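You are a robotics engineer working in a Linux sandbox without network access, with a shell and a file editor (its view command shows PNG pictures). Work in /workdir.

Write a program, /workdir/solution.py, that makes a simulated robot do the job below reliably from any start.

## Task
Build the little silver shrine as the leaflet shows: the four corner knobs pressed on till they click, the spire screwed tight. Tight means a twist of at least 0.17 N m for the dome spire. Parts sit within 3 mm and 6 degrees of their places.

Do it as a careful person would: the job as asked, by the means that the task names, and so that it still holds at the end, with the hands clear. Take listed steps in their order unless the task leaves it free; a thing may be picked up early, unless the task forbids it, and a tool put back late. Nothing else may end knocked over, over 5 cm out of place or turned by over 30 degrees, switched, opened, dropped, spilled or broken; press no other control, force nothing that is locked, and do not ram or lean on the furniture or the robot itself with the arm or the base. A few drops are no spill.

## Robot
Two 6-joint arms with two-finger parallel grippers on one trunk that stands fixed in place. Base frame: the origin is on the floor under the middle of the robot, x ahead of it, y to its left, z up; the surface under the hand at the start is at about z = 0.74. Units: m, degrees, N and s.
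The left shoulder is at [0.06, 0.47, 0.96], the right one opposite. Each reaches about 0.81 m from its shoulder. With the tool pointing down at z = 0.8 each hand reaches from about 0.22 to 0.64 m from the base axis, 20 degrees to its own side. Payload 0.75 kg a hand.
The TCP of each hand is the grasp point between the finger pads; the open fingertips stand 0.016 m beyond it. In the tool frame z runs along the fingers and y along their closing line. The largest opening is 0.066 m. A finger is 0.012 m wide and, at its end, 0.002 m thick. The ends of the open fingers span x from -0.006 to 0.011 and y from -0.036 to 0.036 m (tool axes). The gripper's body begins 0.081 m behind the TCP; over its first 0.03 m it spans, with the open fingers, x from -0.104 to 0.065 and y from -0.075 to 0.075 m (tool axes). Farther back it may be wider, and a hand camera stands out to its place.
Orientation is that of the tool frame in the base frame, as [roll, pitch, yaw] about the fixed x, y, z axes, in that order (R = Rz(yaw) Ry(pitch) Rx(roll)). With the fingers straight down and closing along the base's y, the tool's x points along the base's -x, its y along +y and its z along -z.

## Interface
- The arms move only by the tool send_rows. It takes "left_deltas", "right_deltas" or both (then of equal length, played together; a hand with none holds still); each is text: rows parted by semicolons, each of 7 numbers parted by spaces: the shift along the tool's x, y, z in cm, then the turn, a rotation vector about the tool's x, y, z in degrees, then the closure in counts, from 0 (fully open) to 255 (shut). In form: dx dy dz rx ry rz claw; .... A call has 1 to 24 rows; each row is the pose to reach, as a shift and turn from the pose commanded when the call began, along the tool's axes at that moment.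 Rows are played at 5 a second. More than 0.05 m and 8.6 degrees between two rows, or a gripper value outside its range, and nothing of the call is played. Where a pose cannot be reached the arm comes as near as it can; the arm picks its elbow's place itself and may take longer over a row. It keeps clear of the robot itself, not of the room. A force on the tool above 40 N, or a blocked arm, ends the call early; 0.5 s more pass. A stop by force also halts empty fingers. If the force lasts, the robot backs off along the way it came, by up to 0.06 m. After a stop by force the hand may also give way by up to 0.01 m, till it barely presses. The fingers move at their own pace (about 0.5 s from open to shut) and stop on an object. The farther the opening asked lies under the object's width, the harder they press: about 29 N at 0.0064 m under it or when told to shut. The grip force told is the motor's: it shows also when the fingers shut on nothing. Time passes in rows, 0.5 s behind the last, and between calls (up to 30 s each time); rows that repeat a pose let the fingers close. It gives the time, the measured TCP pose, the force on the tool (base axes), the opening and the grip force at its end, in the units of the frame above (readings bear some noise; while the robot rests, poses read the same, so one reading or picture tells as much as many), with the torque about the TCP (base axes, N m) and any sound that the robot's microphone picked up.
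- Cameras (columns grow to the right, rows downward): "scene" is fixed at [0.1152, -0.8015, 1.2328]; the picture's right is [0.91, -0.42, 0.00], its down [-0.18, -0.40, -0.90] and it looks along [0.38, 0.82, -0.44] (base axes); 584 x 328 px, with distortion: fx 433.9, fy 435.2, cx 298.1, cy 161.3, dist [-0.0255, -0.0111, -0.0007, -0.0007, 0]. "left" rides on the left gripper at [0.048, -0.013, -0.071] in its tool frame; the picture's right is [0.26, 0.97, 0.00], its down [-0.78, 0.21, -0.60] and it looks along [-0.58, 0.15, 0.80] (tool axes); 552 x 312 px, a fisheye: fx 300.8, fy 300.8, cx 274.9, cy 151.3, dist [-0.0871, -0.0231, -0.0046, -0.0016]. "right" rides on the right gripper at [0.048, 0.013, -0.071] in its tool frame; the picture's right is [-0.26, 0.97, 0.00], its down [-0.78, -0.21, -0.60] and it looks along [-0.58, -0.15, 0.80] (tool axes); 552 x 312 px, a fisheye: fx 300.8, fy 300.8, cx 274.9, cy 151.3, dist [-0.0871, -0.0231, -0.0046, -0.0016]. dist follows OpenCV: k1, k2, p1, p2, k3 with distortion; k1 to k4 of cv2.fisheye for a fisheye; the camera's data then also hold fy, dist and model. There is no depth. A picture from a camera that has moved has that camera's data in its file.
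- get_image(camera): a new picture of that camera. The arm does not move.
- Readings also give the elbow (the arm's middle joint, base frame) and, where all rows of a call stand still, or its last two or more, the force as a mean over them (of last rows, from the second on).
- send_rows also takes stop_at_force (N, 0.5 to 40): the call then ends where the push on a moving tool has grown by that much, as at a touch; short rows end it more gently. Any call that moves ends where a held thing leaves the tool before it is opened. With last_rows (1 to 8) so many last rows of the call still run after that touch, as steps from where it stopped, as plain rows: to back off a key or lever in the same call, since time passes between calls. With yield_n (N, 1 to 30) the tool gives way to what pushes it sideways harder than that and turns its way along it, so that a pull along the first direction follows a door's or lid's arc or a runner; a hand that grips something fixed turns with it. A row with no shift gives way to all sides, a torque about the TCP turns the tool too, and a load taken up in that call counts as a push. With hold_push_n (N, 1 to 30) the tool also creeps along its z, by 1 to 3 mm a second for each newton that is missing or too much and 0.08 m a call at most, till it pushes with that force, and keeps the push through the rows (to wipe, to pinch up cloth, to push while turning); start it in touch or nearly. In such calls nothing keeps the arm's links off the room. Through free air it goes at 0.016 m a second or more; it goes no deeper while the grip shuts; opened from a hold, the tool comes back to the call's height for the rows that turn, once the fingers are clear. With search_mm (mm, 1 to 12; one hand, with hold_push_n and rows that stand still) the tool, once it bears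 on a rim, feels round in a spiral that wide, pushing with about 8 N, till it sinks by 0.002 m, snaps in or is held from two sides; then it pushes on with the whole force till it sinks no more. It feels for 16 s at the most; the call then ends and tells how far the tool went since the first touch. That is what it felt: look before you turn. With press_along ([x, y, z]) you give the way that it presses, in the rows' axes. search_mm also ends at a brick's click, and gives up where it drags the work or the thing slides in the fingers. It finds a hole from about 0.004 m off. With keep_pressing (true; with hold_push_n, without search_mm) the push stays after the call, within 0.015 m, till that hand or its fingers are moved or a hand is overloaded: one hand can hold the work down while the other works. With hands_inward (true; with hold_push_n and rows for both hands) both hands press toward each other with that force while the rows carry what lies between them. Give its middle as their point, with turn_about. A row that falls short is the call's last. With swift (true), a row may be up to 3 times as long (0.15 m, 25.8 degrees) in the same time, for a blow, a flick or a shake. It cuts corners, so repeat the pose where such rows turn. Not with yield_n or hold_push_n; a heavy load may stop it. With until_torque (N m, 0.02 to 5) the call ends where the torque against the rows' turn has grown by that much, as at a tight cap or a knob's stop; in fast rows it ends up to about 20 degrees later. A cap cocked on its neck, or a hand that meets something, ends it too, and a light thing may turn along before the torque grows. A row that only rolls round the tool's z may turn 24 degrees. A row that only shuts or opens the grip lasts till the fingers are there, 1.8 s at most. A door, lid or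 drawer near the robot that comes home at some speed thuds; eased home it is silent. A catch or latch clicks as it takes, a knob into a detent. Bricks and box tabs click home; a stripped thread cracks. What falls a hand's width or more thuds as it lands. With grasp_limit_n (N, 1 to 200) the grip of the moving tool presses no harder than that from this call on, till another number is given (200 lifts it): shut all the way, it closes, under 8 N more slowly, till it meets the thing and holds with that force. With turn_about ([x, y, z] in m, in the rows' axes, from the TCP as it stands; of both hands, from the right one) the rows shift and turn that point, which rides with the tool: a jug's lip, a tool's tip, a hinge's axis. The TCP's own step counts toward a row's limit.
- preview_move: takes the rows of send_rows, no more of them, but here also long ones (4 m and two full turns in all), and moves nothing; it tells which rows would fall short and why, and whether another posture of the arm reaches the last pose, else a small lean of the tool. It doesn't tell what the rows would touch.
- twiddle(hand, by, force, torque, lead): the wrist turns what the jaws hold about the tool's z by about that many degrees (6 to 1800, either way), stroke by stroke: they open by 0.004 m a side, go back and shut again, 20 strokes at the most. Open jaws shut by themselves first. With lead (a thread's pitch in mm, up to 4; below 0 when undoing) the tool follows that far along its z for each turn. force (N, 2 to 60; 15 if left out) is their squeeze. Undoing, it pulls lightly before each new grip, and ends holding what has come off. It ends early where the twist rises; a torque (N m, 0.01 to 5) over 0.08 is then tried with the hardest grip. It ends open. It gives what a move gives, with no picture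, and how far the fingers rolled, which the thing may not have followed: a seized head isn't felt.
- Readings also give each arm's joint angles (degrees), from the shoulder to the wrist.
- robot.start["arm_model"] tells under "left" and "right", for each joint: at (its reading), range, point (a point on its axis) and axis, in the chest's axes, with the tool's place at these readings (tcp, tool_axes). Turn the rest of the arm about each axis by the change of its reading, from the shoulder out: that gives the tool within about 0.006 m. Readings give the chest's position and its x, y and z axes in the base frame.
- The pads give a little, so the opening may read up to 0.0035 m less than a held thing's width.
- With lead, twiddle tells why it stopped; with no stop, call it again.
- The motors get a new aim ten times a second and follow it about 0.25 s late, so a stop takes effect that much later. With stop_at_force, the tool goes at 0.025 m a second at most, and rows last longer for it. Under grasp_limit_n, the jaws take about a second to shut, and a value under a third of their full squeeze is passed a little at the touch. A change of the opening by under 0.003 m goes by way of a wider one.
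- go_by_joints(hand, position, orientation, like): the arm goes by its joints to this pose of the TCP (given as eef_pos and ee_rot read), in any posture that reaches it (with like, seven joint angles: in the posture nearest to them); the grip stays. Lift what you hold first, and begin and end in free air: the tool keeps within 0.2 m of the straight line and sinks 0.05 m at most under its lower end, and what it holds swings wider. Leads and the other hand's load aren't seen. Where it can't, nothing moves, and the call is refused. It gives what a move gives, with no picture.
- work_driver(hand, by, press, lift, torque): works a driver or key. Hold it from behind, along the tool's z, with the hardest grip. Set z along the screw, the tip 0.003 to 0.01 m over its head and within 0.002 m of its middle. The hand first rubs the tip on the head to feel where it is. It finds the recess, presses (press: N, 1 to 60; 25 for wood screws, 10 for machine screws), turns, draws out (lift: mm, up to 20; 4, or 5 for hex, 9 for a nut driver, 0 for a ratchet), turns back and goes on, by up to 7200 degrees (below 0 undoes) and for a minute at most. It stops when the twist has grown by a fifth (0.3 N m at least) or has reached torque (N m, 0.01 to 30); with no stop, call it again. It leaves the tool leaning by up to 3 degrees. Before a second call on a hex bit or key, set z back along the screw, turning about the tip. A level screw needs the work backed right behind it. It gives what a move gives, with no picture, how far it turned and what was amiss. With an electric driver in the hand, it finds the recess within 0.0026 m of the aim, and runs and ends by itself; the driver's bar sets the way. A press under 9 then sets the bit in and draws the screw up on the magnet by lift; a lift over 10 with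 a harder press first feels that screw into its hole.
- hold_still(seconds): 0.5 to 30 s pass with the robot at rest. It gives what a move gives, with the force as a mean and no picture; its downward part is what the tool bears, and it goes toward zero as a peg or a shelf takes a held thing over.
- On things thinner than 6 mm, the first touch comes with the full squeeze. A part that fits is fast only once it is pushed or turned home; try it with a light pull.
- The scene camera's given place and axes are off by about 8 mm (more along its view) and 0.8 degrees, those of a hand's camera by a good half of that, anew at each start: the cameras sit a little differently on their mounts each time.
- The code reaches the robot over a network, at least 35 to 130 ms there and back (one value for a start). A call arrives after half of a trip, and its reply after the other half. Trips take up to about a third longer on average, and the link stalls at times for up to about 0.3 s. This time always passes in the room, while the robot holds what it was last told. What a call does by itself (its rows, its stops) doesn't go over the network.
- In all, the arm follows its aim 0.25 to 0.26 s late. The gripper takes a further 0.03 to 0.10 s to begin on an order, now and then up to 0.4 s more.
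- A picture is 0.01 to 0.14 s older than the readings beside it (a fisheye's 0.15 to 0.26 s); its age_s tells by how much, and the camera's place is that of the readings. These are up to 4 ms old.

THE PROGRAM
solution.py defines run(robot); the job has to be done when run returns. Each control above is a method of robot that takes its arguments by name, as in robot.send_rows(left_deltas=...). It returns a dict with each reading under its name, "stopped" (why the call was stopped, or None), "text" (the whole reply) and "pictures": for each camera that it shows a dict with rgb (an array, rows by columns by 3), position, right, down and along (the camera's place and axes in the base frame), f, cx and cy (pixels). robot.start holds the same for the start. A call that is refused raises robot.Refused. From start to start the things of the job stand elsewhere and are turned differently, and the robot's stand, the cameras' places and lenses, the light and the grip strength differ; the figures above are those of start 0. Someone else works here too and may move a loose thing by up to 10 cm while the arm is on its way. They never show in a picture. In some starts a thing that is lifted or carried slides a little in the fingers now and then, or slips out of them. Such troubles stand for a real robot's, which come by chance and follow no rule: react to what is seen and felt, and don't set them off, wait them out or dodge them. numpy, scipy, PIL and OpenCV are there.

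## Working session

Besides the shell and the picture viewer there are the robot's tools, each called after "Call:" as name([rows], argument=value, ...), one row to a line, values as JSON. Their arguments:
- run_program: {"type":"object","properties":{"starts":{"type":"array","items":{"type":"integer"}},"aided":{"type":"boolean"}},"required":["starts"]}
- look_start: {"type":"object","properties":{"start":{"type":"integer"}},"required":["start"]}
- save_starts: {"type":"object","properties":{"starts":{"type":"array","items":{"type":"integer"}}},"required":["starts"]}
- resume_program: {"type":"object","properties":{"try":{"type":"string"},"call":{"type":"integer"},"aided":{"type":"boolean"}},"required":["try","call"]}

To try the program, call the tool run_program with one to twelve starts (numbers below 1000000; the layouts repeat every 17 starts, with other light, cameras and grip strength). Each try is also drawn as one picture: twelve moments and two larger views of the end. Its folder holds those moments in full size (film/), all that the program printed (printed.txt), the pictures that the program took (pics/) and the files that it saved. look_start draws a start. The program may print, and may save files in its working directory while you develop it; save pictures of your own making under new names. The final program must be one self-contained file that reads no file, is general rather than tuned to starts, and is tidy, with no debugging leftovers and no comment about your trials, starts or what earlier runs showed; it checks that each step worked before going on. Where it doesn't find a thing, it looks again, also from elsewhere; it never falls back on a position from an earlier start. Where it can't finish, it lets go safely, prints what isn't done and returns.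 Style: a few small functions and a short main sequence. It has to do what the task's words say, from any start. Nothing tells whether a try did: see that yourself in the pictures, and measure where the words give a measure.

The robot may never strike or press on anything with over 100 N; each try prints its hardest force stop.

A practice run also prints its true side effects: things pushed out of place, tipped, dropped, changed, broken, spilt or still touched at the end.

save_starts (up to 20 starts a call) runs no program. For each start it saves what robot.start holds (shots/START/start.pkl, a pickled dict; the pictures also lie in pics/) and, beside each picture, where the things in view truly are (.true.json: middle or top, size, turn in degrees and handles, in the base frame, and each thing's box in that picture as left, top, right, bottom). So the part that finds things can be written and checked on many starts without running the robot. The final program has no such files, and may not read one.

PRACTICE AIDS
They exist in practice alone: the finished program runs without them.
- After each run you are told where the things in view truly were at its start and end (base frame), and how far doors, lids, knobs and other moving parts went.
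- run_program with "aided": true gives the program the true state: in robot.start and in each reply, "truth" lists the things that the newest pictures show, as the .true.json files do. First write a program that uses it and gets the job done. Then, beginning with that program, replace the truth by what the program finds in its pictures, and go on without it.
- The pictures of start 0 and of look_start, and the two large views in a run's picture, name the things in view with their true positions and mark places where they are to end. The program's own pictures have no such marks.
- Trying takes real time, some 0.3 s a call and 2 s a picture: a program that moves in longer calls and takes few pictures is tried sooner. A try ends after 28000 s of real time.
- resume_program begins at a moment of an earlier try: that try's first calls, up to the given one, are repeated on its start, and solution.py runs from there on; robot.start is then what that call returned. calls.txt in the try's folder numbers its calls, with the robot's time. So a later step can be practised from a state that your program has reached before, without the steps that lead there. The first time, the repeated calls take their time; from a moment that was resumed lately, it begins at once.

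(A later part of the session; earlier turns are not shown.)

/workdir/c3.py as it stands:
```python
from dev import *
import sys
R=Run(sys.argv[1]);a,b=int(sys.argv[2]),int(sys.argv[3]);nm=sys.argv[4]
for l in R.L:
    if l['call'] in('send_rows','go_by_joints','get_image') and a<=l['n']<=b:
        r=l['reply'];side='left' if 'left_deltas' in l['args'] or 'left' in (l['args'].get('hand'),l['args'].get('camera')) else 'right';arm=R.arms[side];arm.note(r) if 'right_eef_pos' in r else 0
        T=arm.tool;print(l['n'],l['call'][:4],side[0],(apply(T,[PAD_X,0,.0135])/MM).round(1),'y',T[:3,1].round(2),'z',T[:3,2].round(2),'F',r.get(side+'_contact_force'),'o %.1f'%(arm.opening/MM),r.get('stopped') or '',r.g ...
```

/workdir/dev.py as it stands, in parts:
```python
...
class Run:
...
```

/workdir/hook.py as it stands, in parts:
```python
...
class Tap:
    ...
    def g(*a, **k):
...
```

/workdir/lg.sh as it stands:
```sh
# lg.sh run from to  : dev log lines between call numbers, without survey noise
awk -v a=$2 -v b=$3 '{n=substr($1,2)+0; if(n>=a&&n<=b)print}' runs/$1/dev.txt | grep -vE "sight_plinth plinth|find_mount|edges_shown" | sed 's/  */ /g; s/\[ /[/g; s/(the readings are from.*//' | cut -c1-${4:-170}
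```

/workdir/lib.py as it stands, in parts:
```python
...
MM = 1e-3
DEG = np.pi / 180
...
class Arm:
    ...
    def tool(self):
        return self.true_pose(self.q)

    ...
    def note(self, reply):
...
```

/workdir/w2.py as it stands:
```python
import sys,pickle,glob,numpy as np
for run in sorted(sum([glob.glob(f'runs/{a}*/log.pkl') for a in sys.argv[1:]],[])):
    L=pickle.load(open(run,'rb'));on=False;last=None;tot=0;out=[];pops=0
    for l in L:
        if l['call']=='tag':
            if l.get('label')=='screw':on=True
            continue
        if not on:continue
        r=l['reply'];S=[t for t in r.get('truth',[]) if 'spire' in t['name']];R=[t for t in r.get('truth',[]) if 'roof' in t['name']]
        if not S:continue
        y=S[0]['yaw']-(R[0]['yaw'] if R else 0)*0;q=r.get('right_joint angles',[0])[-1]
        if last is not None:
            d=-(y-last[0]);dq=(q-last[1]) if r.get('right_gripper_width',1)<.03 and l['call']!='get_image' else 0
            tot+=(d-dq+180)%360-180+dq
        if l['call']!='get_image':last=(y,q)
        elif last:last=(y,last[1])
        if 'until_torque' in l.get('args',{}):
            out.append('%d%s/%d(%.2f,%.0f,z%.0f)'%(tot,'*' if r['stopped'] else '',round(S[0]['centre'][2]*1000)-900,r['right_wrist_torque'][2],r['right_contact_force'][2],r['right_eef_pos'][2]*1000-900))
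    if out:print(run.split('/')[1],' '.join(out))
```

View /workdir/v/a.png

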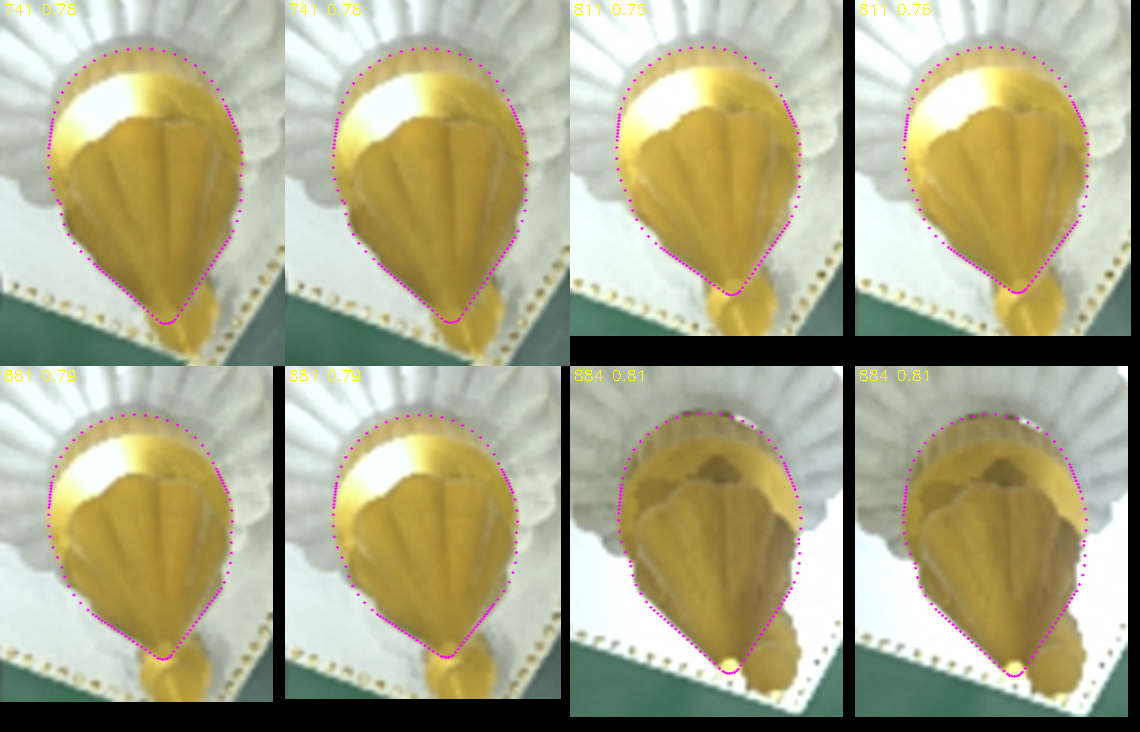

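```bash
cd /workdir && export OMP_NUM_THREADS=1; grep -E "STOCK|^\[[0-9]+\]    corner knob \[" runs/021_start40/dev.txt | cut -c1-150; bash lg.sh 021_start48 1 1200 150 | grep -B14 -A2 "roof is not where"; bash lg.sh 021_start48 830 852 150 | grep -v fit_from;  python3 c3.py 021_start48 844 853 spire
```

```text
[143] STOCK t=257 cpu 146 15 board [ 359.5 -469.5  673.   166.5] easel [  0.04 722.66] [-393.5   41. ]
[143]    corner knob [0.346, -0.231, 0.754] tilt 0 yaw 0 
[143]    corner knob [0.338, -0.278, 0.754] tilt 0 yaw 0 
[143]    corner knob [0.392, -0.382, 0.766] tilt 0 yaw 0 
[726] STOCK t=1120 cpu 11 16 board [ 359.5 -283.5  674.5  169.5] easel [  0.06 728.45] [-396.5   41. ]
[726]    corner knob [0.416, -0.156, 0.896] tilt 1 yaw 157 built
[726]    corner knob [0.518, -0.218, 0.894] tilt 1 yaw 142 built
[726]    corner knob [0.509, -0.144, 0.895] tilt 1 yaw -128 built
[726]    corner knob [0.662, -0.294, 0.754] tilt 0 yaw 0 
[791] STOCK t=1241 cpu 10 16 board [ 361.  -468.   673.   169.5] easel [  0.04 720.82] [-393.5   41. ]
[791]    corner knob [0.416, -0.156, 0.896] tilt 1 yaw 157 built
[791]    corner knob [0.518, -0.218, 0.894] tilt 1 yaw 142 built
[791]    corner knob [0.509, -0.144, 0.895] tilt 1 yaw -128 built
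[791]    corner knob [0.657, -0.293, 0.766] tilt 0 yaw 0 
[389] fit_from roof 0.15 0.72 [-6.15 5.36 1.33 -0.11 -0.07 0.35]
[389] fit_from roof 0.06 0.73 [-1.68 -1.51 0.18 -1.21 -0.03 3.78]
[389] fit_from roof 0.15 0.74 [0.75 -4.83 0.81 -0.54 0.14 -0.94]
[389] fit_from roof 0.15 0.74 [-0.93 -4.9 0.75 -0.48 -0.02 -0.67]
[389] fit_from roof 0.07 0.75 [3.02 -2.06 0.77 -0.22 0.26 1.38]
[389] fit_from roof 0.17 0.75 [-1.53 4.39 1.82 0.47 -0.11 0.34]
[389] fit_from roof 0.15 0.75 [0.07 2.31 1.32 0.12 -0.06 0.32]
[389] fit_from roof 0.14 0.74 [-2.16 2.28 1.27 0.01 -0.17 0.35]
[389] fit_from roof 0.15 0.72 [-5.14 4.37 1.49 0.2 0.11 0.38]
[389] fit_from roof 0.08 0.72 [-1.46 -1.29 -0.2 -0.62 0.51 4.73]
[389] fit_from roof 0.17 0.73 [-0.94 -4. -0.23 -0.94 -0.03 -0.2 ]
[389] fit_from roof 0.16 0.73 [-3.02 -1.6 1.44 -0.41 0.01 -1.57]
[389] fit_from roof 0.16 0.74 [-1.18 -1.78 0.82 -0.53 0.03 -0.88]
[389] fit_from roof 0.13 0.76 [4.99 -3.97 0.52 -0.39 0.43 -0.52]
[389] !! in see_loose Trouble('the roof is not where it was')
[389] LET GO
[454] plinth [492.27 -177.59 752. 0. 0. -77.94] [0.49 0.5 0.56 0.44 0.52 0.5 0.56 0.57 0.67 0.51]
[830] == spire right down from [336. 19. 766.] to [336. -21. 752.] cost 25.2 skew 0 lean 48/50 t=1358 cpu 15
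[834] loose [0.336, -0.004, 0.761] TRUE [0.336, -0.005, 0.762] y137.0 t99
[834] == spire right down from [336. 21. 765.] to [336. -491. 766.] cost 1117.3 skew 0 lean 54/45 t=1385 cpu 13
[837] loose [0.336, -0.005, 0.761] TRUE [0.336, -0.005, 0.762] y137.0 t99
[847] straddled [-0.45 1.31 -0.65]
[848] shut 23.4 [-0.17 1.53 -0.43 -0.2 0.5 0.13] [0. 0.3 0.7]
[850] lifted [-0.11 0.38 26.74 0.15 0.09 0.6 ]
[851] held at [1.61 0.04 7.71] open 23.4
[852] # send_rows stopped in row 9 (right hand): the held thing left the tool; the commanded pose is now the measured one []
[852] !! in carry_out Trouble('the right arm was stopped: stopped in row 9 (right hand): the held thing left the tool; the commanded pose is now the m
[852] LET GO
844 send r [336.7  17.7 765.8] y [ 1.    0.03 -0.  ] z [-0.02  0.7  -0.71] F [-1.7, -2.2, 2.7] o 40.8   [([0.336, -0.005, 0.762], 99)]
845 send r [335.9  16.9 762.5] y [ 1.    0.03 -0.  ] z [-0.02  0.7  -0.71] F [-1.4, -2.7, 3.4] o 40.8   [([0.336, -0.005, 0.762], 99)]
846 send r [335.3  16.5 760.5] y [ 1.    0.03 -0.  ] z [-0.02  0.7  -0.71] F [0.7, -1.2, 3.3] o 40.8   [([0.336, -0.005, 0.762], 99)]
847 send r [335.4  16.6 760.7] y [ 1.    0.03 -0.  ] z [-0.02  0.7  -0.71] F [1.7, 1.2, -1.2] o 40.8   [([0.336, -0.005, 0.762], 99)]
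848 send r [335.7  16.8 760.9] y [ 1.    0.03 -0.  ] z [-0.02  0.7  -0.71] F [0.0, 0.3, 0.7] o 23.4   [([0.336, -0.005, 0.763], 99)]
849 send r [335.9  16.9 761.1] y [ 1.    0.03 -0.  ] z [-0.02  0.7  -0.71] F [0.3, -0.2, -0.4] o 23.4   [([0.336, -0.005, 0.763], 99)]
850 send r [335.8  17.2 787.6] y [1.   0.04 0.01] z [-0.02  0.71 -0.71] F [1.9, 2.9, -1.1] o 23.4   [([0.335, -0.005, 0.789], 99)]
851 get_ r [335.8  17.2 787.6] y [1.   0.04 0.01] z [-0.02  0.71 -0.71] F None o 23.4   [([0.335, -0.005, 0.789], 99)]
852 send r [344.9  -3.3 972. ] y [1.   0.05 0.01] z [-0.02  0.7  -0.72] F [-4.4, -4.3, 0.0] o 0.2 stopped in row 9 (right hand): the held thing left the tool; the commanded pose is now the measured one  [([0.29, -0.005, 0.765], 0)]
853 go_b r [344.6  -3.  972.2] y [1.   0.05 0.02] z [-0.02  0.7  -0.72] F [3.3, 3.1, 0.0] o 0.2   [([0.29, -0.005, 0.765], 0)]
```

```bash
cd /workdir && export OMP_NUM_THREADS=1; python3 w2.py 021 2>&1 | cut -c1-260; cat > c10.py <<'E'
from dev import *
import sys
R=Run(sys.argv[1]);arm=R.arms['right']
for l in R.L:
    if l['call']=='send_rows' and int(sys.argv[2])<=l['n']<=int(sys.argv[3]):
        r=l['reply'];arm.note(r);T=r['truth'];g=lambda k:[(t['yaw'],t['centre']) for t in T if t['name'].split()[-1]==k][:1]
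        print(l['n'],'q5 %.1f'%(arm.q[5]/DEG),(arm.tool[:3,3]/MM).round(1),r['right_contact_force'],r['right_wrist_torque'][2],'o %.1f'%(arm.opening/MM),g('spire'),[y for y,c in g('roof')],[y for y,c in g('plinth')],r.get('heard') or '')
E
python3 c10.py 021_start39 842 892
```

```text
021_start30 176/62(0.00,1,z56) 354/62(0.04,1,z56) 531/61(0.06,3,z56) 707/61(0.02,3,z55) 883/61(0.07,5,z53) 1058/60(0.05,6,z57) 1233/60(0.06,2,z57) 1408/59(0.07,2,z57) 1438*/59(-0.12,2,z57)
021_start39 176/62(0.00,4,z57) 352/62(0.06,9,z56) 526/62(0.01,6,z56) 695/61(0.03,6,z55) 872/61(0.04,8,z54) 1049/60(0.08,4,z56) 1227/60(0.06,7,z55) 1404/59(0.06,7,z54) 1443*/59(-0.12,3,z59)
021_start40 175/63(0.05,5,z60) 350/62(0.07,4,z59) 525/62(0.07,4,z60) 701/61(0.03,7,z58) 878/61(0.03,2,z58) 1055/60(0.02,0,z58) 1232/60(0.02,2,z57) 1408/59(0.04,4,z59) 1446*/59(-0.11,6,z60)
021_start41 175/62(0.07,2,z58) 344/62(0.08,5,z58) 520/62(0.06,6,z57) 699/61(0.06,1,z56) 879/61(0.03,3,z56) 1059/60(0.04,2,z55) 1235/60(0.05,4,z59) 1412/59(0.01,4,z58) 1440*/59(-0.15,0,z58)
021_start48 179/62(0.04,2,z54) 359/62(0.03,7,z54) 534/62(0.02,1,z56) 711/61(0.05,1,z55) 886/61(0.01,0,z56) 1060/60(0.06,12,z55) 1234/60(0.03,1,z56) 1409/59(0.04,3,z56) 1439*/59(-0.13,7,z56)
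021_start50 177/63(0.04,7,z58) 353/62(0.07,1,z57) 528/62(0.03,2,z57) 703/61(0.07,2,z58) 876/61(0.04,2,z57) 1051/60(0.02,3,z56) 1227/60(0.02,1,z55) 1404/59(0.03,3,z58) 1442*/59(-0.11,1,z58)
021_start52 177/62(0.03,5,z57) 352/62(0.03,6,z58) 527/62(0.03,6,z58) 701/61(0.01,4,z58) 875/61(0.05,9,z59) 1050/60(0.03,2,z58) 1226/60(0.02,7,z58) 1403/59(0.06,5,z56) 1457*/59(-0.15,0,z58)
843 q5 -87.7 [ 393.2 -176.7  959.2] [-3.3, -3.0, -0.3] 0.0 o 23.3 [(52.0, [0.39, -0.175, 0.959])] [-178.0] [2.0] 
844 q5 -87.7 [ 393.5 -176.7  958.9] [-1.7, -2.1, 11.9] 0.0 o 23.3 [(52.0, [0.39, -0.175, 0.959])] [-178.0] [2.0] 
845 q5 -85.8 [ 393.6 -176.5  958.4] [-1.1, -1.0, 11.5] 0.13 o 23.4 [(51.0, [0.39, -0.175, 0.959])] [-178.0] [2.0] 
846 q5 -85.0 [ 393.6 -176.5  958.2] [2.7, 2.7, 14.1] 0.14 o 23.4 [(51.0, [0.39, -0.175, 0.959])] [-178.0] [2.0] 
847 q5 -83.9 [ 393.6 -176.5  957.7] [-1.2, -1.2, 12.2] 0.1 o 23.4 [(51.0, [0.39, -0.175, 0.959])] [-178.0] [2.0] 
848 q5 -81.4 [ 393.6 -176.5  957.1] [-0.1, -0.9, 10.8] 0.1 o 24.1 [(51.0, [0.39, -0.175, 0.959])] [-178.0] [2.0] 
849 q5 -78.7 [ 393.4 -176.6  955.9] [1.2, -0.2, 11.5] 0.13 o 24.1 [(51.0, [0.39, -0.175, 0.959])] [-178.0] [2.0] 
850 q5 -77.9 [ 393.4 -176.6  955.7] [1.1, 0.7, 11.0] 0.17 o 24.1 [(50.0, [0.39, -0.175, 0.959])] [-178.0] [2.0] 
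851 q5 -77.1 [ 393.3 -176.7  955.6] [-2.3, -1.7, 8.9] 0.16 o 24.1 [(50.0, [0.39, -0.175, 0.959])] [-178.0] [2.0] 
852 q5 -75.9 [ 393.4 -176.7  955.4] [2.5, 1.5, 11.3] 0.12 o 24.1 [(50.0, [0.39, -0.175, 0.959])] [-178.0] [2.0] 
853 q5 -74.7 [ 393.5 -176.6  955.4] [2.8, 0.6, 12.8] 0.1 o 24.1 [(50.0, [0.39, -0.175, 0.959])] [-178.0] [2.0] 
854 q5 -72.1 [ 393.6 -176.5  954.9] [4.1, 3.2, 13.3] 0.05 o 24.0 [(50.0, [0.39, -0.175, 0.959])] [-178.0] [2.0] 
855 q5 -69.7 [ 393.7 -176.4  954.2] [1.2, 0.8, 11.3] 0.03 o 23.9 [(50.0, [0.39, -0.175, 0.959])] [-178.0] [2.0] 
856 q5 -66.8 [ 393.  -177.   953.3] [1.3, 1.3, 7.9] -0.04 o 23.5 [(50.0, [0.39, -0.176, 0.959])] [-178.0] [2.0] 
857 q5 -64.5 [ 393.1 -177.1  953.1] [0.2, -0.4, 7.6] 0.03 o 23.2 [(50.0, [0.39, -0.176, 0.959])] [-178.0] [2.0] 
858 q5 -62.4 [ 393.1 -177.2  952.9] [0.2, 0.8, 8.9] 0.1 o 22.8 [(50.0, [0.39, -0.175, 0.959])] [-178.0] [2.0] 
859 q5 -59.9 [ 393.1 -177.2  952.9] [0.1, -0.5, 8.9] 0.18 o 22.8 [(48.0, [0.39, -0.176, 0.959])] [-179.0] [2.0] 
860 q5 -59.1 [ 393.1 -177.2  952.9] [-1.3, -1.3, 8.4] 0.12 o 22.8 [(48.0, [0.39, -0.176, 0.959])] [-179.0] [2.0] 
861 q5 -57.9 [ 393.1 -177.2  952.9] [-1.5, -0.9, 9.3] 0.18 o 22.8 [(47.0, [0.389, -0.176, 0.959])] [-179.0] [2.0] 
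862 q5 -57.2 [ 393.1 -177.2  952.9] [-1.5, -0.4, 8.6] 0.2 o 22.8 [(46.0, [0.389, -0.176, 0.959])] [-179.0] [2.0] 
863 q5 -56.0 [ 393.1 -177.3  952.9] [-0.5, -0.6, 8.6] 0.19 o 22.8 [(45.0, [0.389, -0.176, 0.959])] [-179.0] [2.0] 
864 q5 -55.3 [ 393.1 -177.3  952.9] [-1.0, -0.1, 8.9] 0.21 o 22.8 [(45.0, [0.389, -0.176, 0.959])] [-179.0] [2.0] 
865 q5 -54.1 [ 393.1 -177.3  952.9] [0.0, -0.8, 9.3] 0.19 o 22.8 [(44.0, [0.389, -0.176, 0.959])] [-179.0] [2.0] 
866 q5 -53.0 [ 393.  -177.3  952.9] [-0.8, -0.1, 9.9] 0.22 o 22.8 [(43.0, [0.389, -0.176, 0.959])] [-180.0] [2.0] 
867 q5 -52.2 [ 393.  -177.3  952.9] [0.9, -1.2, 8.9] 0.21 o 22.8 [(42.0, [0.389, -0.176, 0.959])] [-180.0] [2.0] 
868 q5 -51.0 [ 392.8 -177.4  952.8] [-1.1, -1.3, 8.5] 0.21 o 22.8 [(41.0, [0.389, -0.176, 0.959])] [-180.0] [2.0] pop
869 q5 -50.3 [ 392.8 -177.5  953. ] [-1.9, -1.5, 6.3] 0.19 o 22.8 [(40.0, [0.389, -0.176, 0.959])] [180.0] [2.0] pop
870 q5 -49.1 [ 392.7 -177.6  953.1] [-2.3, -2.5, 7.6] 0.26 o 22.8 [(39.0, [0.389, -0.176, 0.959])] [179.0] [2.0] 
871 q5 -48.7 [ 392.7 -177.6  953.1] [0.1, -0.3, 10.4] 0.3 o 22.8 [(39.0, [0.389, -0.176, 0.959])] [179.0] [2.0] 
872 q5 -47.4 [ 392.5 -177.5  953.1] [1.1, 1.1, 12.2] 0.22 o 22.8 [(38.0, [0.388, -0.176, 0.959])] [178.0] [2.0] pop
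873 q5 -46.3 [ 392.4 -177.5  953.2] [-3.3, -3.2, 6.3] 0.22 o 23.4 [(37.0, [0.388, -0.176, 0.96])] [178.0] [2.0] 
874 q5 -44.9 [ 392.4 -177.5  953.4] [2.4, 1.0, 11.6] 0.21 o 22.8 [(36.0, [0.388, -0.176, 0.96])] [177.0] [2.0] pop
875 q5 -44.1 [ 392.  -177.1  953.3] [2.2, 0.7, 13.3] 0.22 o 22.8 [(35.0, [0.388, -0.175, 0.96])] [176.0] [2.0] 
876 q5 -43.3 [ 391.9 -177.1  953.4] [-4.4, -4.1, 7.2] 0.21 o 22.8 [(35.0, [0.388, -0.175, 0.96])] [176.0] [2.0] 
877 q5 -42.1 [ 391.8 -177.2  953.6] [-2.7, -2.9, 7.8] 0.16 o 23.0 [(33.0, [0.388, -0.175, 0.96])] [175.0] [2.0] 
878 q5 -41.0 [ 392.4 -176.8  953.5] [-0.5, -1.2, 10.5] 0.16 o 23.0 [(32.0, [0.388, -0.175, 0.96])] [174.0] [2.0] 
879 q5 -40.2 [ 392.3 -176.9  953.6] [-0.9, 0.1, 9.0] 0.15 o 23.0 [(32.0, [0.388, -0.175, 0.96])] [173.0] [2.0] 
880 q5 -39.0 [ 392.3 -176.8  953.7] [-3.3, -2.1, 10.5] 0.18 o 23.0 [(30.0, [0.388, -0.175, 0.96])] [172.0] [2.0] 
881 q5 -38.2 [ 392.4 -176.8  953.7] [-2.7, -1.8, 9.1] 0.14 o 23.0 [(30.0, [0.388, -0.175, 0.96])] [171.0] [2.0] 
882 q5 -37.0 [ 392.4 -176.8  953.8] [0.0, 0.1, 12.2] 0.15 o 23.0 [(28.0, [0.388, -0.175, 0.96])] [170.0] [2.0] 
883 q5 -36.2 [ 392.4 -176.8  953.8] [0.2, 0.7, 11.1] 0.16 o 23.0 [(28.0, [0.388, -0.175, 0.96])] [170.0] [2.0] 
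884 q5 -35.1 [ 392.5 -176.8  953.7] [0.7, -0.1, 12.1] 0.2 o 23.0 [(27.0, [0.388, -0.175, 0.96])] [169.0] [2.0] 
885 q5 -34.2 [ 392.5 -176.8  953.7] [0.0, -0.1, 12.2] 0.23 o 23.0 [(26.0, [0.388, -0.175, 0.961])] [168.0] [2.0] 
886 q5 -33.1 [ 392.5 -176.8  953.7] [1.1, -0.1, 12.2] 0.23 o 23.0 [(25.0, [0.388, -0.175, 0.961])] [167.0] [2.0] 
887 q5 -32.1 [ 392.5 -176.8  953.7] [0.0, 0.0, 11.1] 0.24 o 23.0 [(24.0, [0.388, -0.175, 0.961])] [167.0] [2.0] 
888 q5 -31.1 [ 392.5 -176.8  953.8] [0.3, 0.2, 11.9] 0.31 o 23.0 [(23.0, [0.388, -0.175, 0.961])] [166.0] [2.0] 
889 q5 -30.2 [ 392.5 -176.8  953.8] [0.0, 0.4, 12.0] 0.28 o 23.0 [(22.0, [0.388, -0.175, 0.961])] [166.0] [2.0] 
890 q5 -30.4 [ 392.9 -176.4  953.9] [2.2, 2.4, 0.3] 0.06 o 23.0 [(22.0, [0.389, -0.175, 0.961])] [166.0] [2.0] 
891 q5 -30.2 [ 392.5 -176.8  954.5] [-3.5, -2.8, -3.5] 0.03 o 41.0 [(37.0, [0.391, -0.174, 0.959])] [-179.0] [2.0] 
892 q5 -30.2 [ 393.  -176.2  954.4] [3.3, 3.2, 0.2] -0.03 o 65.8 [(37.0, [0.391, -0.174, 0.959])] [-179.0] [2.0] 
```

```bash
cd /workdir && cp -r src src_run021 && wc -l src/*.py && cat src/a_geometry.py src/b_shapes.py src/c_vision.py
```

```text
   96 src/a_geometry.py
   87 src/b_shapes.py
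  190 src/c_vision.py
  235 src/d_arm.py
  109 src/e_parts.py
   35 src/f_calibration.py
  106 src/g_bench.py
  248 src/h_planning.py
  149 src/i_recognition.py
  109 src/j_survey.py
  428 src/k_handling.py
   55 src/l_main.py
 1847 total
"""Builds the little silver shrine with two arms, guided by the hand cameras."""
from collections import namedtuple
from contextlib import suppress
from itertools import chain
from math import acos, atan2, cos, hypot, sin

import cv2
import numpy as np
from scipy.optimize import least_squares
from scipy.spatial import ConvexHull, cKDTree
from scipy.spatial.transform import Rotation

MM = 1e-3
DEG = np.pi / 180
X, Y, Z = np.eye(3)
TRAY_TOP = 0.752
TABLE_TOP = 0.740


class Trouble(Exception):
    """A step did not work."""


# ---------------------------------------------------------------- geometry
# A pose is a 4 x 4 matrix. Lengths are in m, except in the parts' drawings (mm).

def turn(vector):
    pose = np.eye(4)
    pose[:3, :3] = cv2.Rodrigues(np.asarray(vector, float))[0]
    return pose


def shift(vector):
    pose = np.eye(4)
    pose[:3, 3] = vector
    return pose


def turn_of(pose):
    return Rotation.from_matrix(pose[:3, :3]).as_rotvec()


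def inverse(pose):
    return np.linalg.inv(pose)


def apply(pose, points):
    return points @ pose[:3, :3].T + pose[:3, 3]


def length(vectors):
    return np.linalg.norm(vectors, axis=-1)


def unit(vectors):
    return vectors / (length(vectors)[..., None] + 1e-12)


def nudge(pose, step):
    """The pose shifted by step[:3] and turned about its origin by step[3:]."""
    moved = turn(step[3:]) @ pose
    moved[:3, 3] = pose[:3, 3] + step[:3]
    return moved


def step_to(start, goal):
    """The step that nudges start onto goal."""
    return np.r_[goal[:3, 3] - start[:3, 3], turn_of(goal @ inverse(start))]


def pointing_down(yaw, lean=0.0, toward=0.0):
    """A tool orientation whose fingertips lean out in the compass direction toward."""
    axis = np.array([np.sin(toward), -np.cos(toward), 0])
    return turn(lean * axis) @ turn(yaw * Z) @ turn(np.pi * Y)


def backed(tool, distance):
    return tool @ shift(-distance * Z)


def raised(pose, height):
    return shift(height * Z) @ pose


def righted(pose, share=0.0):
    """The pose turned about its origin till only that share of its z axis's tilt is left."""
    axis = np.cross(pose[:3, 2], np.sign(pose[2, 2]) * Z)
    return nudge(pose, np.r_[0, 0, 0, (1 - share) * np.arcsin(min(1, length(axis))) * unit(axis)])


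def slack(*spreads, about=None, pose=None):
    """How far a pose may be off: three shifts (mm) and three turns (degrees), the turns about a point if one is given."""
    lever = np.eye(6)
    if about is not None:
        lever[:3, 3:] = np.cross(np.eye(3), pose[:3, 3] - about).T
    return lever @ np.diag((np.array(spreads) * np.repeat([MM, DEG], 3)) ** 2) @ lever.T

# ------------------------------------------------------------------ shapes

def ring(radius, z, x=0, y=0, corners=24):
    angles = np.arange(corners) * 2 * np.pi / corners
    return np.c_[x + radius * np.cos(angles), y + radius * np.sin(angles), np.full(corners, z)]


def rectangle(half_x, half_y, z, x=0, y=0):
    return np.array([[-1, -1, 0], [1, -1, 0], [1, 1, 0], [-1, 1, 0]]) * [half_x, half_y, 0] + [x, y, z]


def block(half_x, half_y, low, high, x=0, y=0):
    return np.vstack([rectangle(half_x, half_y, z, x, y) for z in (low, high)])


def lathe(*profile, x=0, y=0):
    return np.vstack([ring(radius, z, x, y) for radius, z in profile])


def plate(half_thickness, *profile):
    return np.array([[side * half, face * half_thickness, z]
                     for half, z in profile for side in (-1, 1) for face in (-1, 1)])


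def hull_edges(points):
    """The edges of a convex solid, each with the normals of its two faces."""
    hull = ConvexHull(points)
    normals = hull.equations[:, :3]
    for face, corners in enumerate(hull.simplices):
        for corner, other in enumerate(hull.neighbors[face]):
            if other > face and normals[face] @ normals[other] < 0.99999:
                yield *points[np.delete(corners, corner)], normals[face], normals[other]


class Shape:
    """Convex solids, and marks on their top faces, sampled along their edges."""

    def __init__(self, colour, solids, marks=(), spacing=1.5, creases=False):
        self.colour, self.spacing, self.creases = colour, spacing, creases
        self.solids = [np.asarray(points, float) * MM for points in solids]
        self.planes = [np.unique(ConvexHull(points).equations.round(6), axis=0) for points in self.solids]
        edges = [(*edge, False) for points in self.solids for edge in hull_edges(points)]
        edges += [(a * MM, b * MM, Z, Z, True) for loop in marks for a, b in zip(loop, np.roll(loop, 1, 0))]
        samples = []
        for a, b, first, second, mark in edges:
            span = length(b - a) / (spacing * MM)
            count = max(1, round(span))
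            for share in (np.arange(count) + 0.5) / count:
                sharp = mark or (creases and first @ second < 0.85)
                samples.append((a + share * (b - a), unit(b - a), first, second, sharp, span / count))
        self.points, self.along, self.first, self.second, self.sharp, self.weight = map(np.array, zip(*samples))
        self.cloud = self.points[np.unique((self.points / (3 * MM)).round(), axis=0, return_index=True)[1]]

    def gap(self, points):
        """How far, at least, each point is from the shape; below zero, it is inside."""
        return np.min([(planes[:, :3] @ points.T + planes[:, 3:]).max(0) for planes in self.planes], 0)

    def crossing(self, eye, points):
        """Which sight lines meet the shape before their point, and which behind it."""
        before, behind = np.zeros((2, len(points)), bool)
        for planes in self.planes:
            height = points @ planes[:, :3].T + planes[:, 3] + 0.1 * MM
            slope = (eye - points) @ planes[:, :3].T + 1e-15
            reach = -height / slope
            enter = np.where(slope < 0, reach, -np.inf).max(1)
            leave = np.where(slope > 0, reach, 1).min(1)
            before |= np.maximum(enter, 0) < leave
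            behind |= enter < np.minimum(leave, 0)
        return before, behind

    def edges_seen(self, eye):
        """The samples that show as edges from the eye, and which of them are outline."""
        sight = eye - self.points
        first, second = (sight * self.first).sum(1) > 0, (sight * self.second).sum(1) > 0
        index = np.flatnonzero((first != second) | (self.sharp & first))
        before, behind = self.crossing(eye, self.points[index])
        outline = (first != second)[index] & ~behind
        keep = ~before & (outline | self.sharp[index] | self.creases)
        return index[keep], outline[keep]


def hidden(screens, eye, points):
    """Which points the screens, each a shape and its pose, hide from the eye."""
    return np.any([np.zeros(len(points), bool)] + [shape.crossing(apply(inverse(pose), eye), apply(inverse(pose), points))[0]
                                                   for shape, pose in screens], 0)


# ------------------------------------------------------------------ vision

def nominal_mount(sign):
    """A hand camera's pose in its tool's frame."""
    axes = np.array([[-0.2565 * sign, 0.9665, 0], [-0.7758, -0.2058 * sign, -0.5965], [-0.5765, -0.153 * sign, 0.8026]])
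    pose = shift([0.048, 0.013 * sign, -0.071])
    pose[:3, :3] = Rotation.from_matrix(axes.T).as_matrix()
    return pose


# Sections of a finger in the tool's frame (mm): z, lowest x, highest x, and y from the pad's plane, inner and outer.
FINGER = np.array([[16, -1.8, 8.1, 0.1, 1.9], [-32, -19.2, 17.6, 4.9, 23], [-62, -30, 28, 5, 42]])


def finger_corners(opening, side, sections=FINGER):
    return np.array([[x * MM, side * (opening / 2 + y * MM), z * MM]
                     for z, *rest in sections for x in rest[:2] for y in rest[2:]])


def ramp(values, start, end):
    return np.clip((values - start) / (end - start), 0, 1).astype(np.float32)


def sample(image, pixels):
    flat = pixels.reshape(len(pixels), -1, 2).astype(np.float32)
    values = cv2.remap(image, flat, None, cv2.INTER_LINEAR, borderMode=cv2.BORDER_REPLICATE)
    return values.reshape(pixels.shape[:-1] + image.shape[2:]).astype(np.float32)


class Picture:
    """A hand camera's picture, with where it was taken and what its pixels are made of (0 to 255)."""

    def __init__(self, data, arm):
        self.data, self.arm, self.q, self.opening = data, arm, arm.q, arm.opening
        self.focal = np.array([data["f"], data["fy"]])
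        self.centre = np.array([data["cx"], data["cy"]])
        self.distortion = np.r_[data["dist"][::-1], 1]
        self.rgb = np.ascontiguousarray(data["rgb"], np.uint8)
        self.size = np.array(self.rgb.shape[1::-1])
        self.free = self.beside_fingers()
        self.made_of = {name: (255 * share).round().astype(np.uint8) for name, share in self.materials().items()}

    @property
    def pose(self):
        return self.arm.true_pose(self.q) @ self.arm.mount

    def project(self, points):
        """The pixels of points given in the camera's frame."""
        radius = length(points[..., :2]) + 1e-12
        angle = np.minimum(np.arctan2(radius, points[..., 2]), 1.25)
        scale = angle * np.polyval(self.distortion, angle ** 2) / radius
        return points[..., :2] * scale[..., None] * self.focal + self.centre

    def rays(self, pixels):
        """The sight lines of pixels, in the camera's frame."""
        plane = (pixels - self.centre) / self.focal
        angles = np.linspace(0, 1.25, 200)
        angle = np.interp(length(plane), angles * np.polyval(self.distortion, angles ** 2), angles)[..., None]
        return np.concatenate([np.sin(angle) * unit(plane), np.cos(angle)], -1)

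    def finger_pixels(self, sections):
        covered = np.zeros(self.rgb.shape[:2], np.uint8)
        for side in (-1, 1):
            for pair in zip(sections, sections[1:]):
                corners = apply(inverse(self.arm.mount), finger_corners(self.opening, side, pair))
                hull = cv2.convexHull((corners[:, :2] / corners[:, 2:].clip(0.004)).astype(np.float32))[:, 0]
                loop = np.vstack([np.linspace(a, b, 12) for a, b in zip(hull, np.roll(hull, -1, 0))])
                cv2.fillPoly(covered, [self.project(np.c_[loop, np.ones(len(loop))]).round().astype(np.int32)], 1)
        return covered

    def beside_fingers(self):
        """One where the picture shows the room, zero on the fingers and around the lens's circle."""
        free = 1 - cv2.dilate(self.finger_pixels(FINGER), np.ones((7, 7), np.uint8))
        free &= cv2.circle(np.zeros_like(free), self.centre.round().astype(int).tolist(), 268, 1, -1)
        return cv2.copyMakeBorder(free[3:-3, 3:-3], 3, 3, 3, 3, cv2.BORDER_CONSTANT)

    def materials(self):
        """How much each pixel looks like each material, with the grey fingers as white balance."""
        smooth = cv2.GaussianBlur(self.rgb.astype(np.float32), (0, 0), 0.7)
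        logs = np.log(smooth + 6)
        warm, yellow, bright = logs[..., 0] - logs[..., 1], logs[..., 1] - logs[..., 2], smooth.max(2)
        fingers = (self.finger_pixels(FINGER[:2]) > 0) & (bright < 80) & (warm > -0.1)
        if fingers.sum() > 500:
            warm, yellow = warm - np.median(warm[fingers]), yellow - np.median(yellow[fingers])
        gold = ramp(yellow, 0.36, 0.62) * ramp(warm, -0.16, -0.04)
        tint = warm + 0.5 * yellow
        grey = np.maximum(ramp(tint, -0.19, -0.11) * ramp(tint, 0.24, 0.14), ramp(smooth.min(2), 205, 230))
        return {"gold": np.maximum(gold, ramp(warm, 0.42, 0.6)), "silver": grey * ramp(bright, 35, 60),
                "wood": ramp(tint, 0.05, 0.2) * (1 - gold), "felt": ramp(warm, -0.2, -0.3), "dark": ramp(bright, 95, 60)}


class Trace:
    """The edges that a shape at a pose should show in a picture; where it is shaded, its own colour counts less."""

    def __init__(self, picture, camera, shape, pose, screens=(), masked=True, shaded=False):
        self.picture, self.shape, self.view, self.shaded = picture, shape, inverse(camera), shaded
        index, self.outline = shape.edges_seen(apply(inverse(pose), camera[:3, 3]))
        self.points = apply(pose, shape.points[index])
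        self.pixels = self.project(self.points)
        along = self.project(self.points + 0.1 * MM * shape.along[index] @ pose[:3, :3].T) - self.pixels
        outward = self.project(self.points + 0.1 * MM * (shape.first + shape.second)[index] @ pose[:3, :3].T)
        self.normals = unit(along[:, ::-1] * [1, -1])
        self.normals *= np.where(((outward - self.pixels) * self.normals).sum(1) < 0, -1, 1)[:, None]
        self.weight = np.minimum(length(along) * 10 * shape.spacing * shape.weight[index] / 3, 1)
        self.whole = self.weight.sum() + 1e-9
        if len(index):
            inside = ((self.pixels > 3) & (self.pixels < picture.size - 4)).all(1)
            self.weight *= inside * (sample(picture.free, self.pixels) if masked else 1)
        self.weight *= ~hidden(screens, camera[:3, 3], self.points)
        keep = self.weight > 0
        self.points, self.pixels, self.normals, self.outline, self.weight = (
            values[keep] for values in (self.points, self.pixels, self.normals, self.outline, self.weight))

    def project(self, points):
        return self.picture.project(apply(self.view, points))

    def matches(self, spread):
        """How far out along each normal the picture has the edge (pixels), and how clear it is."""
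        steps = np.arange(-np.ceil(2.5 * spread) - 3, np.ceil(2.5 * spread) + 3.1, 0.5)
        line = self.pixels[:, None] + steps[:, None] * self.normals[:, None]
        across = self.normals[:, None, ::-1] * [1, -1]
        colours = sum(sample(self.picture.rgb, line + side * across) for side in (-1, 0, 1)) / 3
        material = sample(self.picture.made_of[self.shape.colour], line) / 255
        slope = length(colours[:, 6:-4] - colours[:, 4:-6])
        inner, outer = material[:, :-10], material[:, 10:]
        own = 0.65 + 0.5 * inner if self.shaded else (0.15 + inner) * ((inner > outer + 0.2) | (self.shape.colour != "gold"))
        fitting = np.where(self.outline[:, None], own * (1.3 - outer) / 1.5, 0.5)
        clearness = (slope ** 2 / (slope ** 2 + 10 ** 2) * fitting)[:, 1:-1]
        peak = (slope[:, 1:-1] >= slope[:, :-2]) & (slope[:, 1:-1] > slope[:, 2:])
        score = peak * clearness * slope[:, 1:-1] ** 0.3 * np.exp(-0.5 * (steps[6:-6] / spread) ** 2)
        rows, best = np.arange(len(score)), score.argmax(1)
        before, top, after = (slope[rows, best + k] for k in range(3))
        offset = steps[6 + best] + 0.25 * (before - after) / np.minimum(before - 2 * top + after, -1e-6)
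        return offset, np.minimum(2 * clearness[rows, best], 1) * (score[rows, best] > 0)

    def best_shift(self, reach):
        """The sideways step (pixels) at which the outline best parts the material from the rest."""
        every = np.flatnonzero(self.outline)[::1 + self.outline.sum() // 120]
        if len(every) < 4:
            return np.zeros(2), 0
        steps = np.linspace(-reach, reach, 2 * min(int(reach / 1.5) + 1, 16) + 1)
        shifts = np.stack(np.meshgrid(steps, steps), -1).reshape(-1, 2)
        gap = max(2, steps[1] - steps[0])
        material = cv2.GaussianBlur(self.picture.made_of[self.shape.colour] / np.float32(255), (0, 0), gap / 2)
        places = self.pixels[every] + shifts[:, None]
        contrast = sample(material, places - gap * self.normals[every]) - sample(material, places + gap * self.normals[every])
        scores = (contrast * sample(self.picture.free, places)) @ self.weight[every] / self.weight[every].sum()
        best = np.argmax(scores - 0.05 * (length(shifts) / reach) ** 2)
        return shifts[best], scores[best]

    def jacobian(self, origin):
        """How the edges move along their normals as the shape is nudged."""
        motions = [step[:3] + np.cross(step[3:], self.points - origin) for step in np.eye(6)]
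        return np.stack([((self.project(self.points + 1e-5 * motion) - self.pixels) * self.normals).sum(1) / 1e-5
                         for motion in motions], 1)


class Fit:
    """A pose that lays a shape's edges on a picture's.

    covariance tells how far the pose may be from the guess; reach is how many pixels aside the shape
    is sought first. score is the share of edges found, seen the share in view.
    """

    def __init__(self, picture, shape, guess, covariance, reach=0, camera=None, spreads=(4, 3, 2, 1.3, 1.1), **options):
        camera = picture.pose if camera is None else camera
        prior = np.linalg.inv(covariance)
        self.pose, self.score, self.seen, self.information = guess, 0, 0, prior
        for count, spread in enumerate(((reach,) if reach else ()) + tuple(spreads)):
            trace = Trace(picture, camera, shape, self.pose, **options)
            if len(trace.points) < 6:
                self.score = self.seen = 0
                return
            if reach and count == 0:
                offset, clearness, spread = trace.normals @ trace.best_shift(reach)[0], 1, 3
            else:
                offset, clearness = trace.matches(spread)
            jacobian, pull = trace.jacobian(self.pose[:3, 3]), prior @ step_to(self.pose, guess)
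            step = np.zeros(6)
            for again in range(4):
                miss = offset - jacobian @ step
                outlier = (miss / (0.6 * spread)) ** 2 * (again > 0)
                weighted = jacobian.T * (trace.weight * clearness / (1 + outlier) ** 2 / spread ** 2)
                self.information = weighted @ jacobian + prior
                step = np.linalg.solve(self.information, weighted @ offset + pull)
            self.pose = nudge(self.pose, step)
        self.score = trace.weight @ (clearness * (abs(miss) < 0.9)) / trace.weight.sum()
        self.seen = trace.weight.sum() / trace.whole
```

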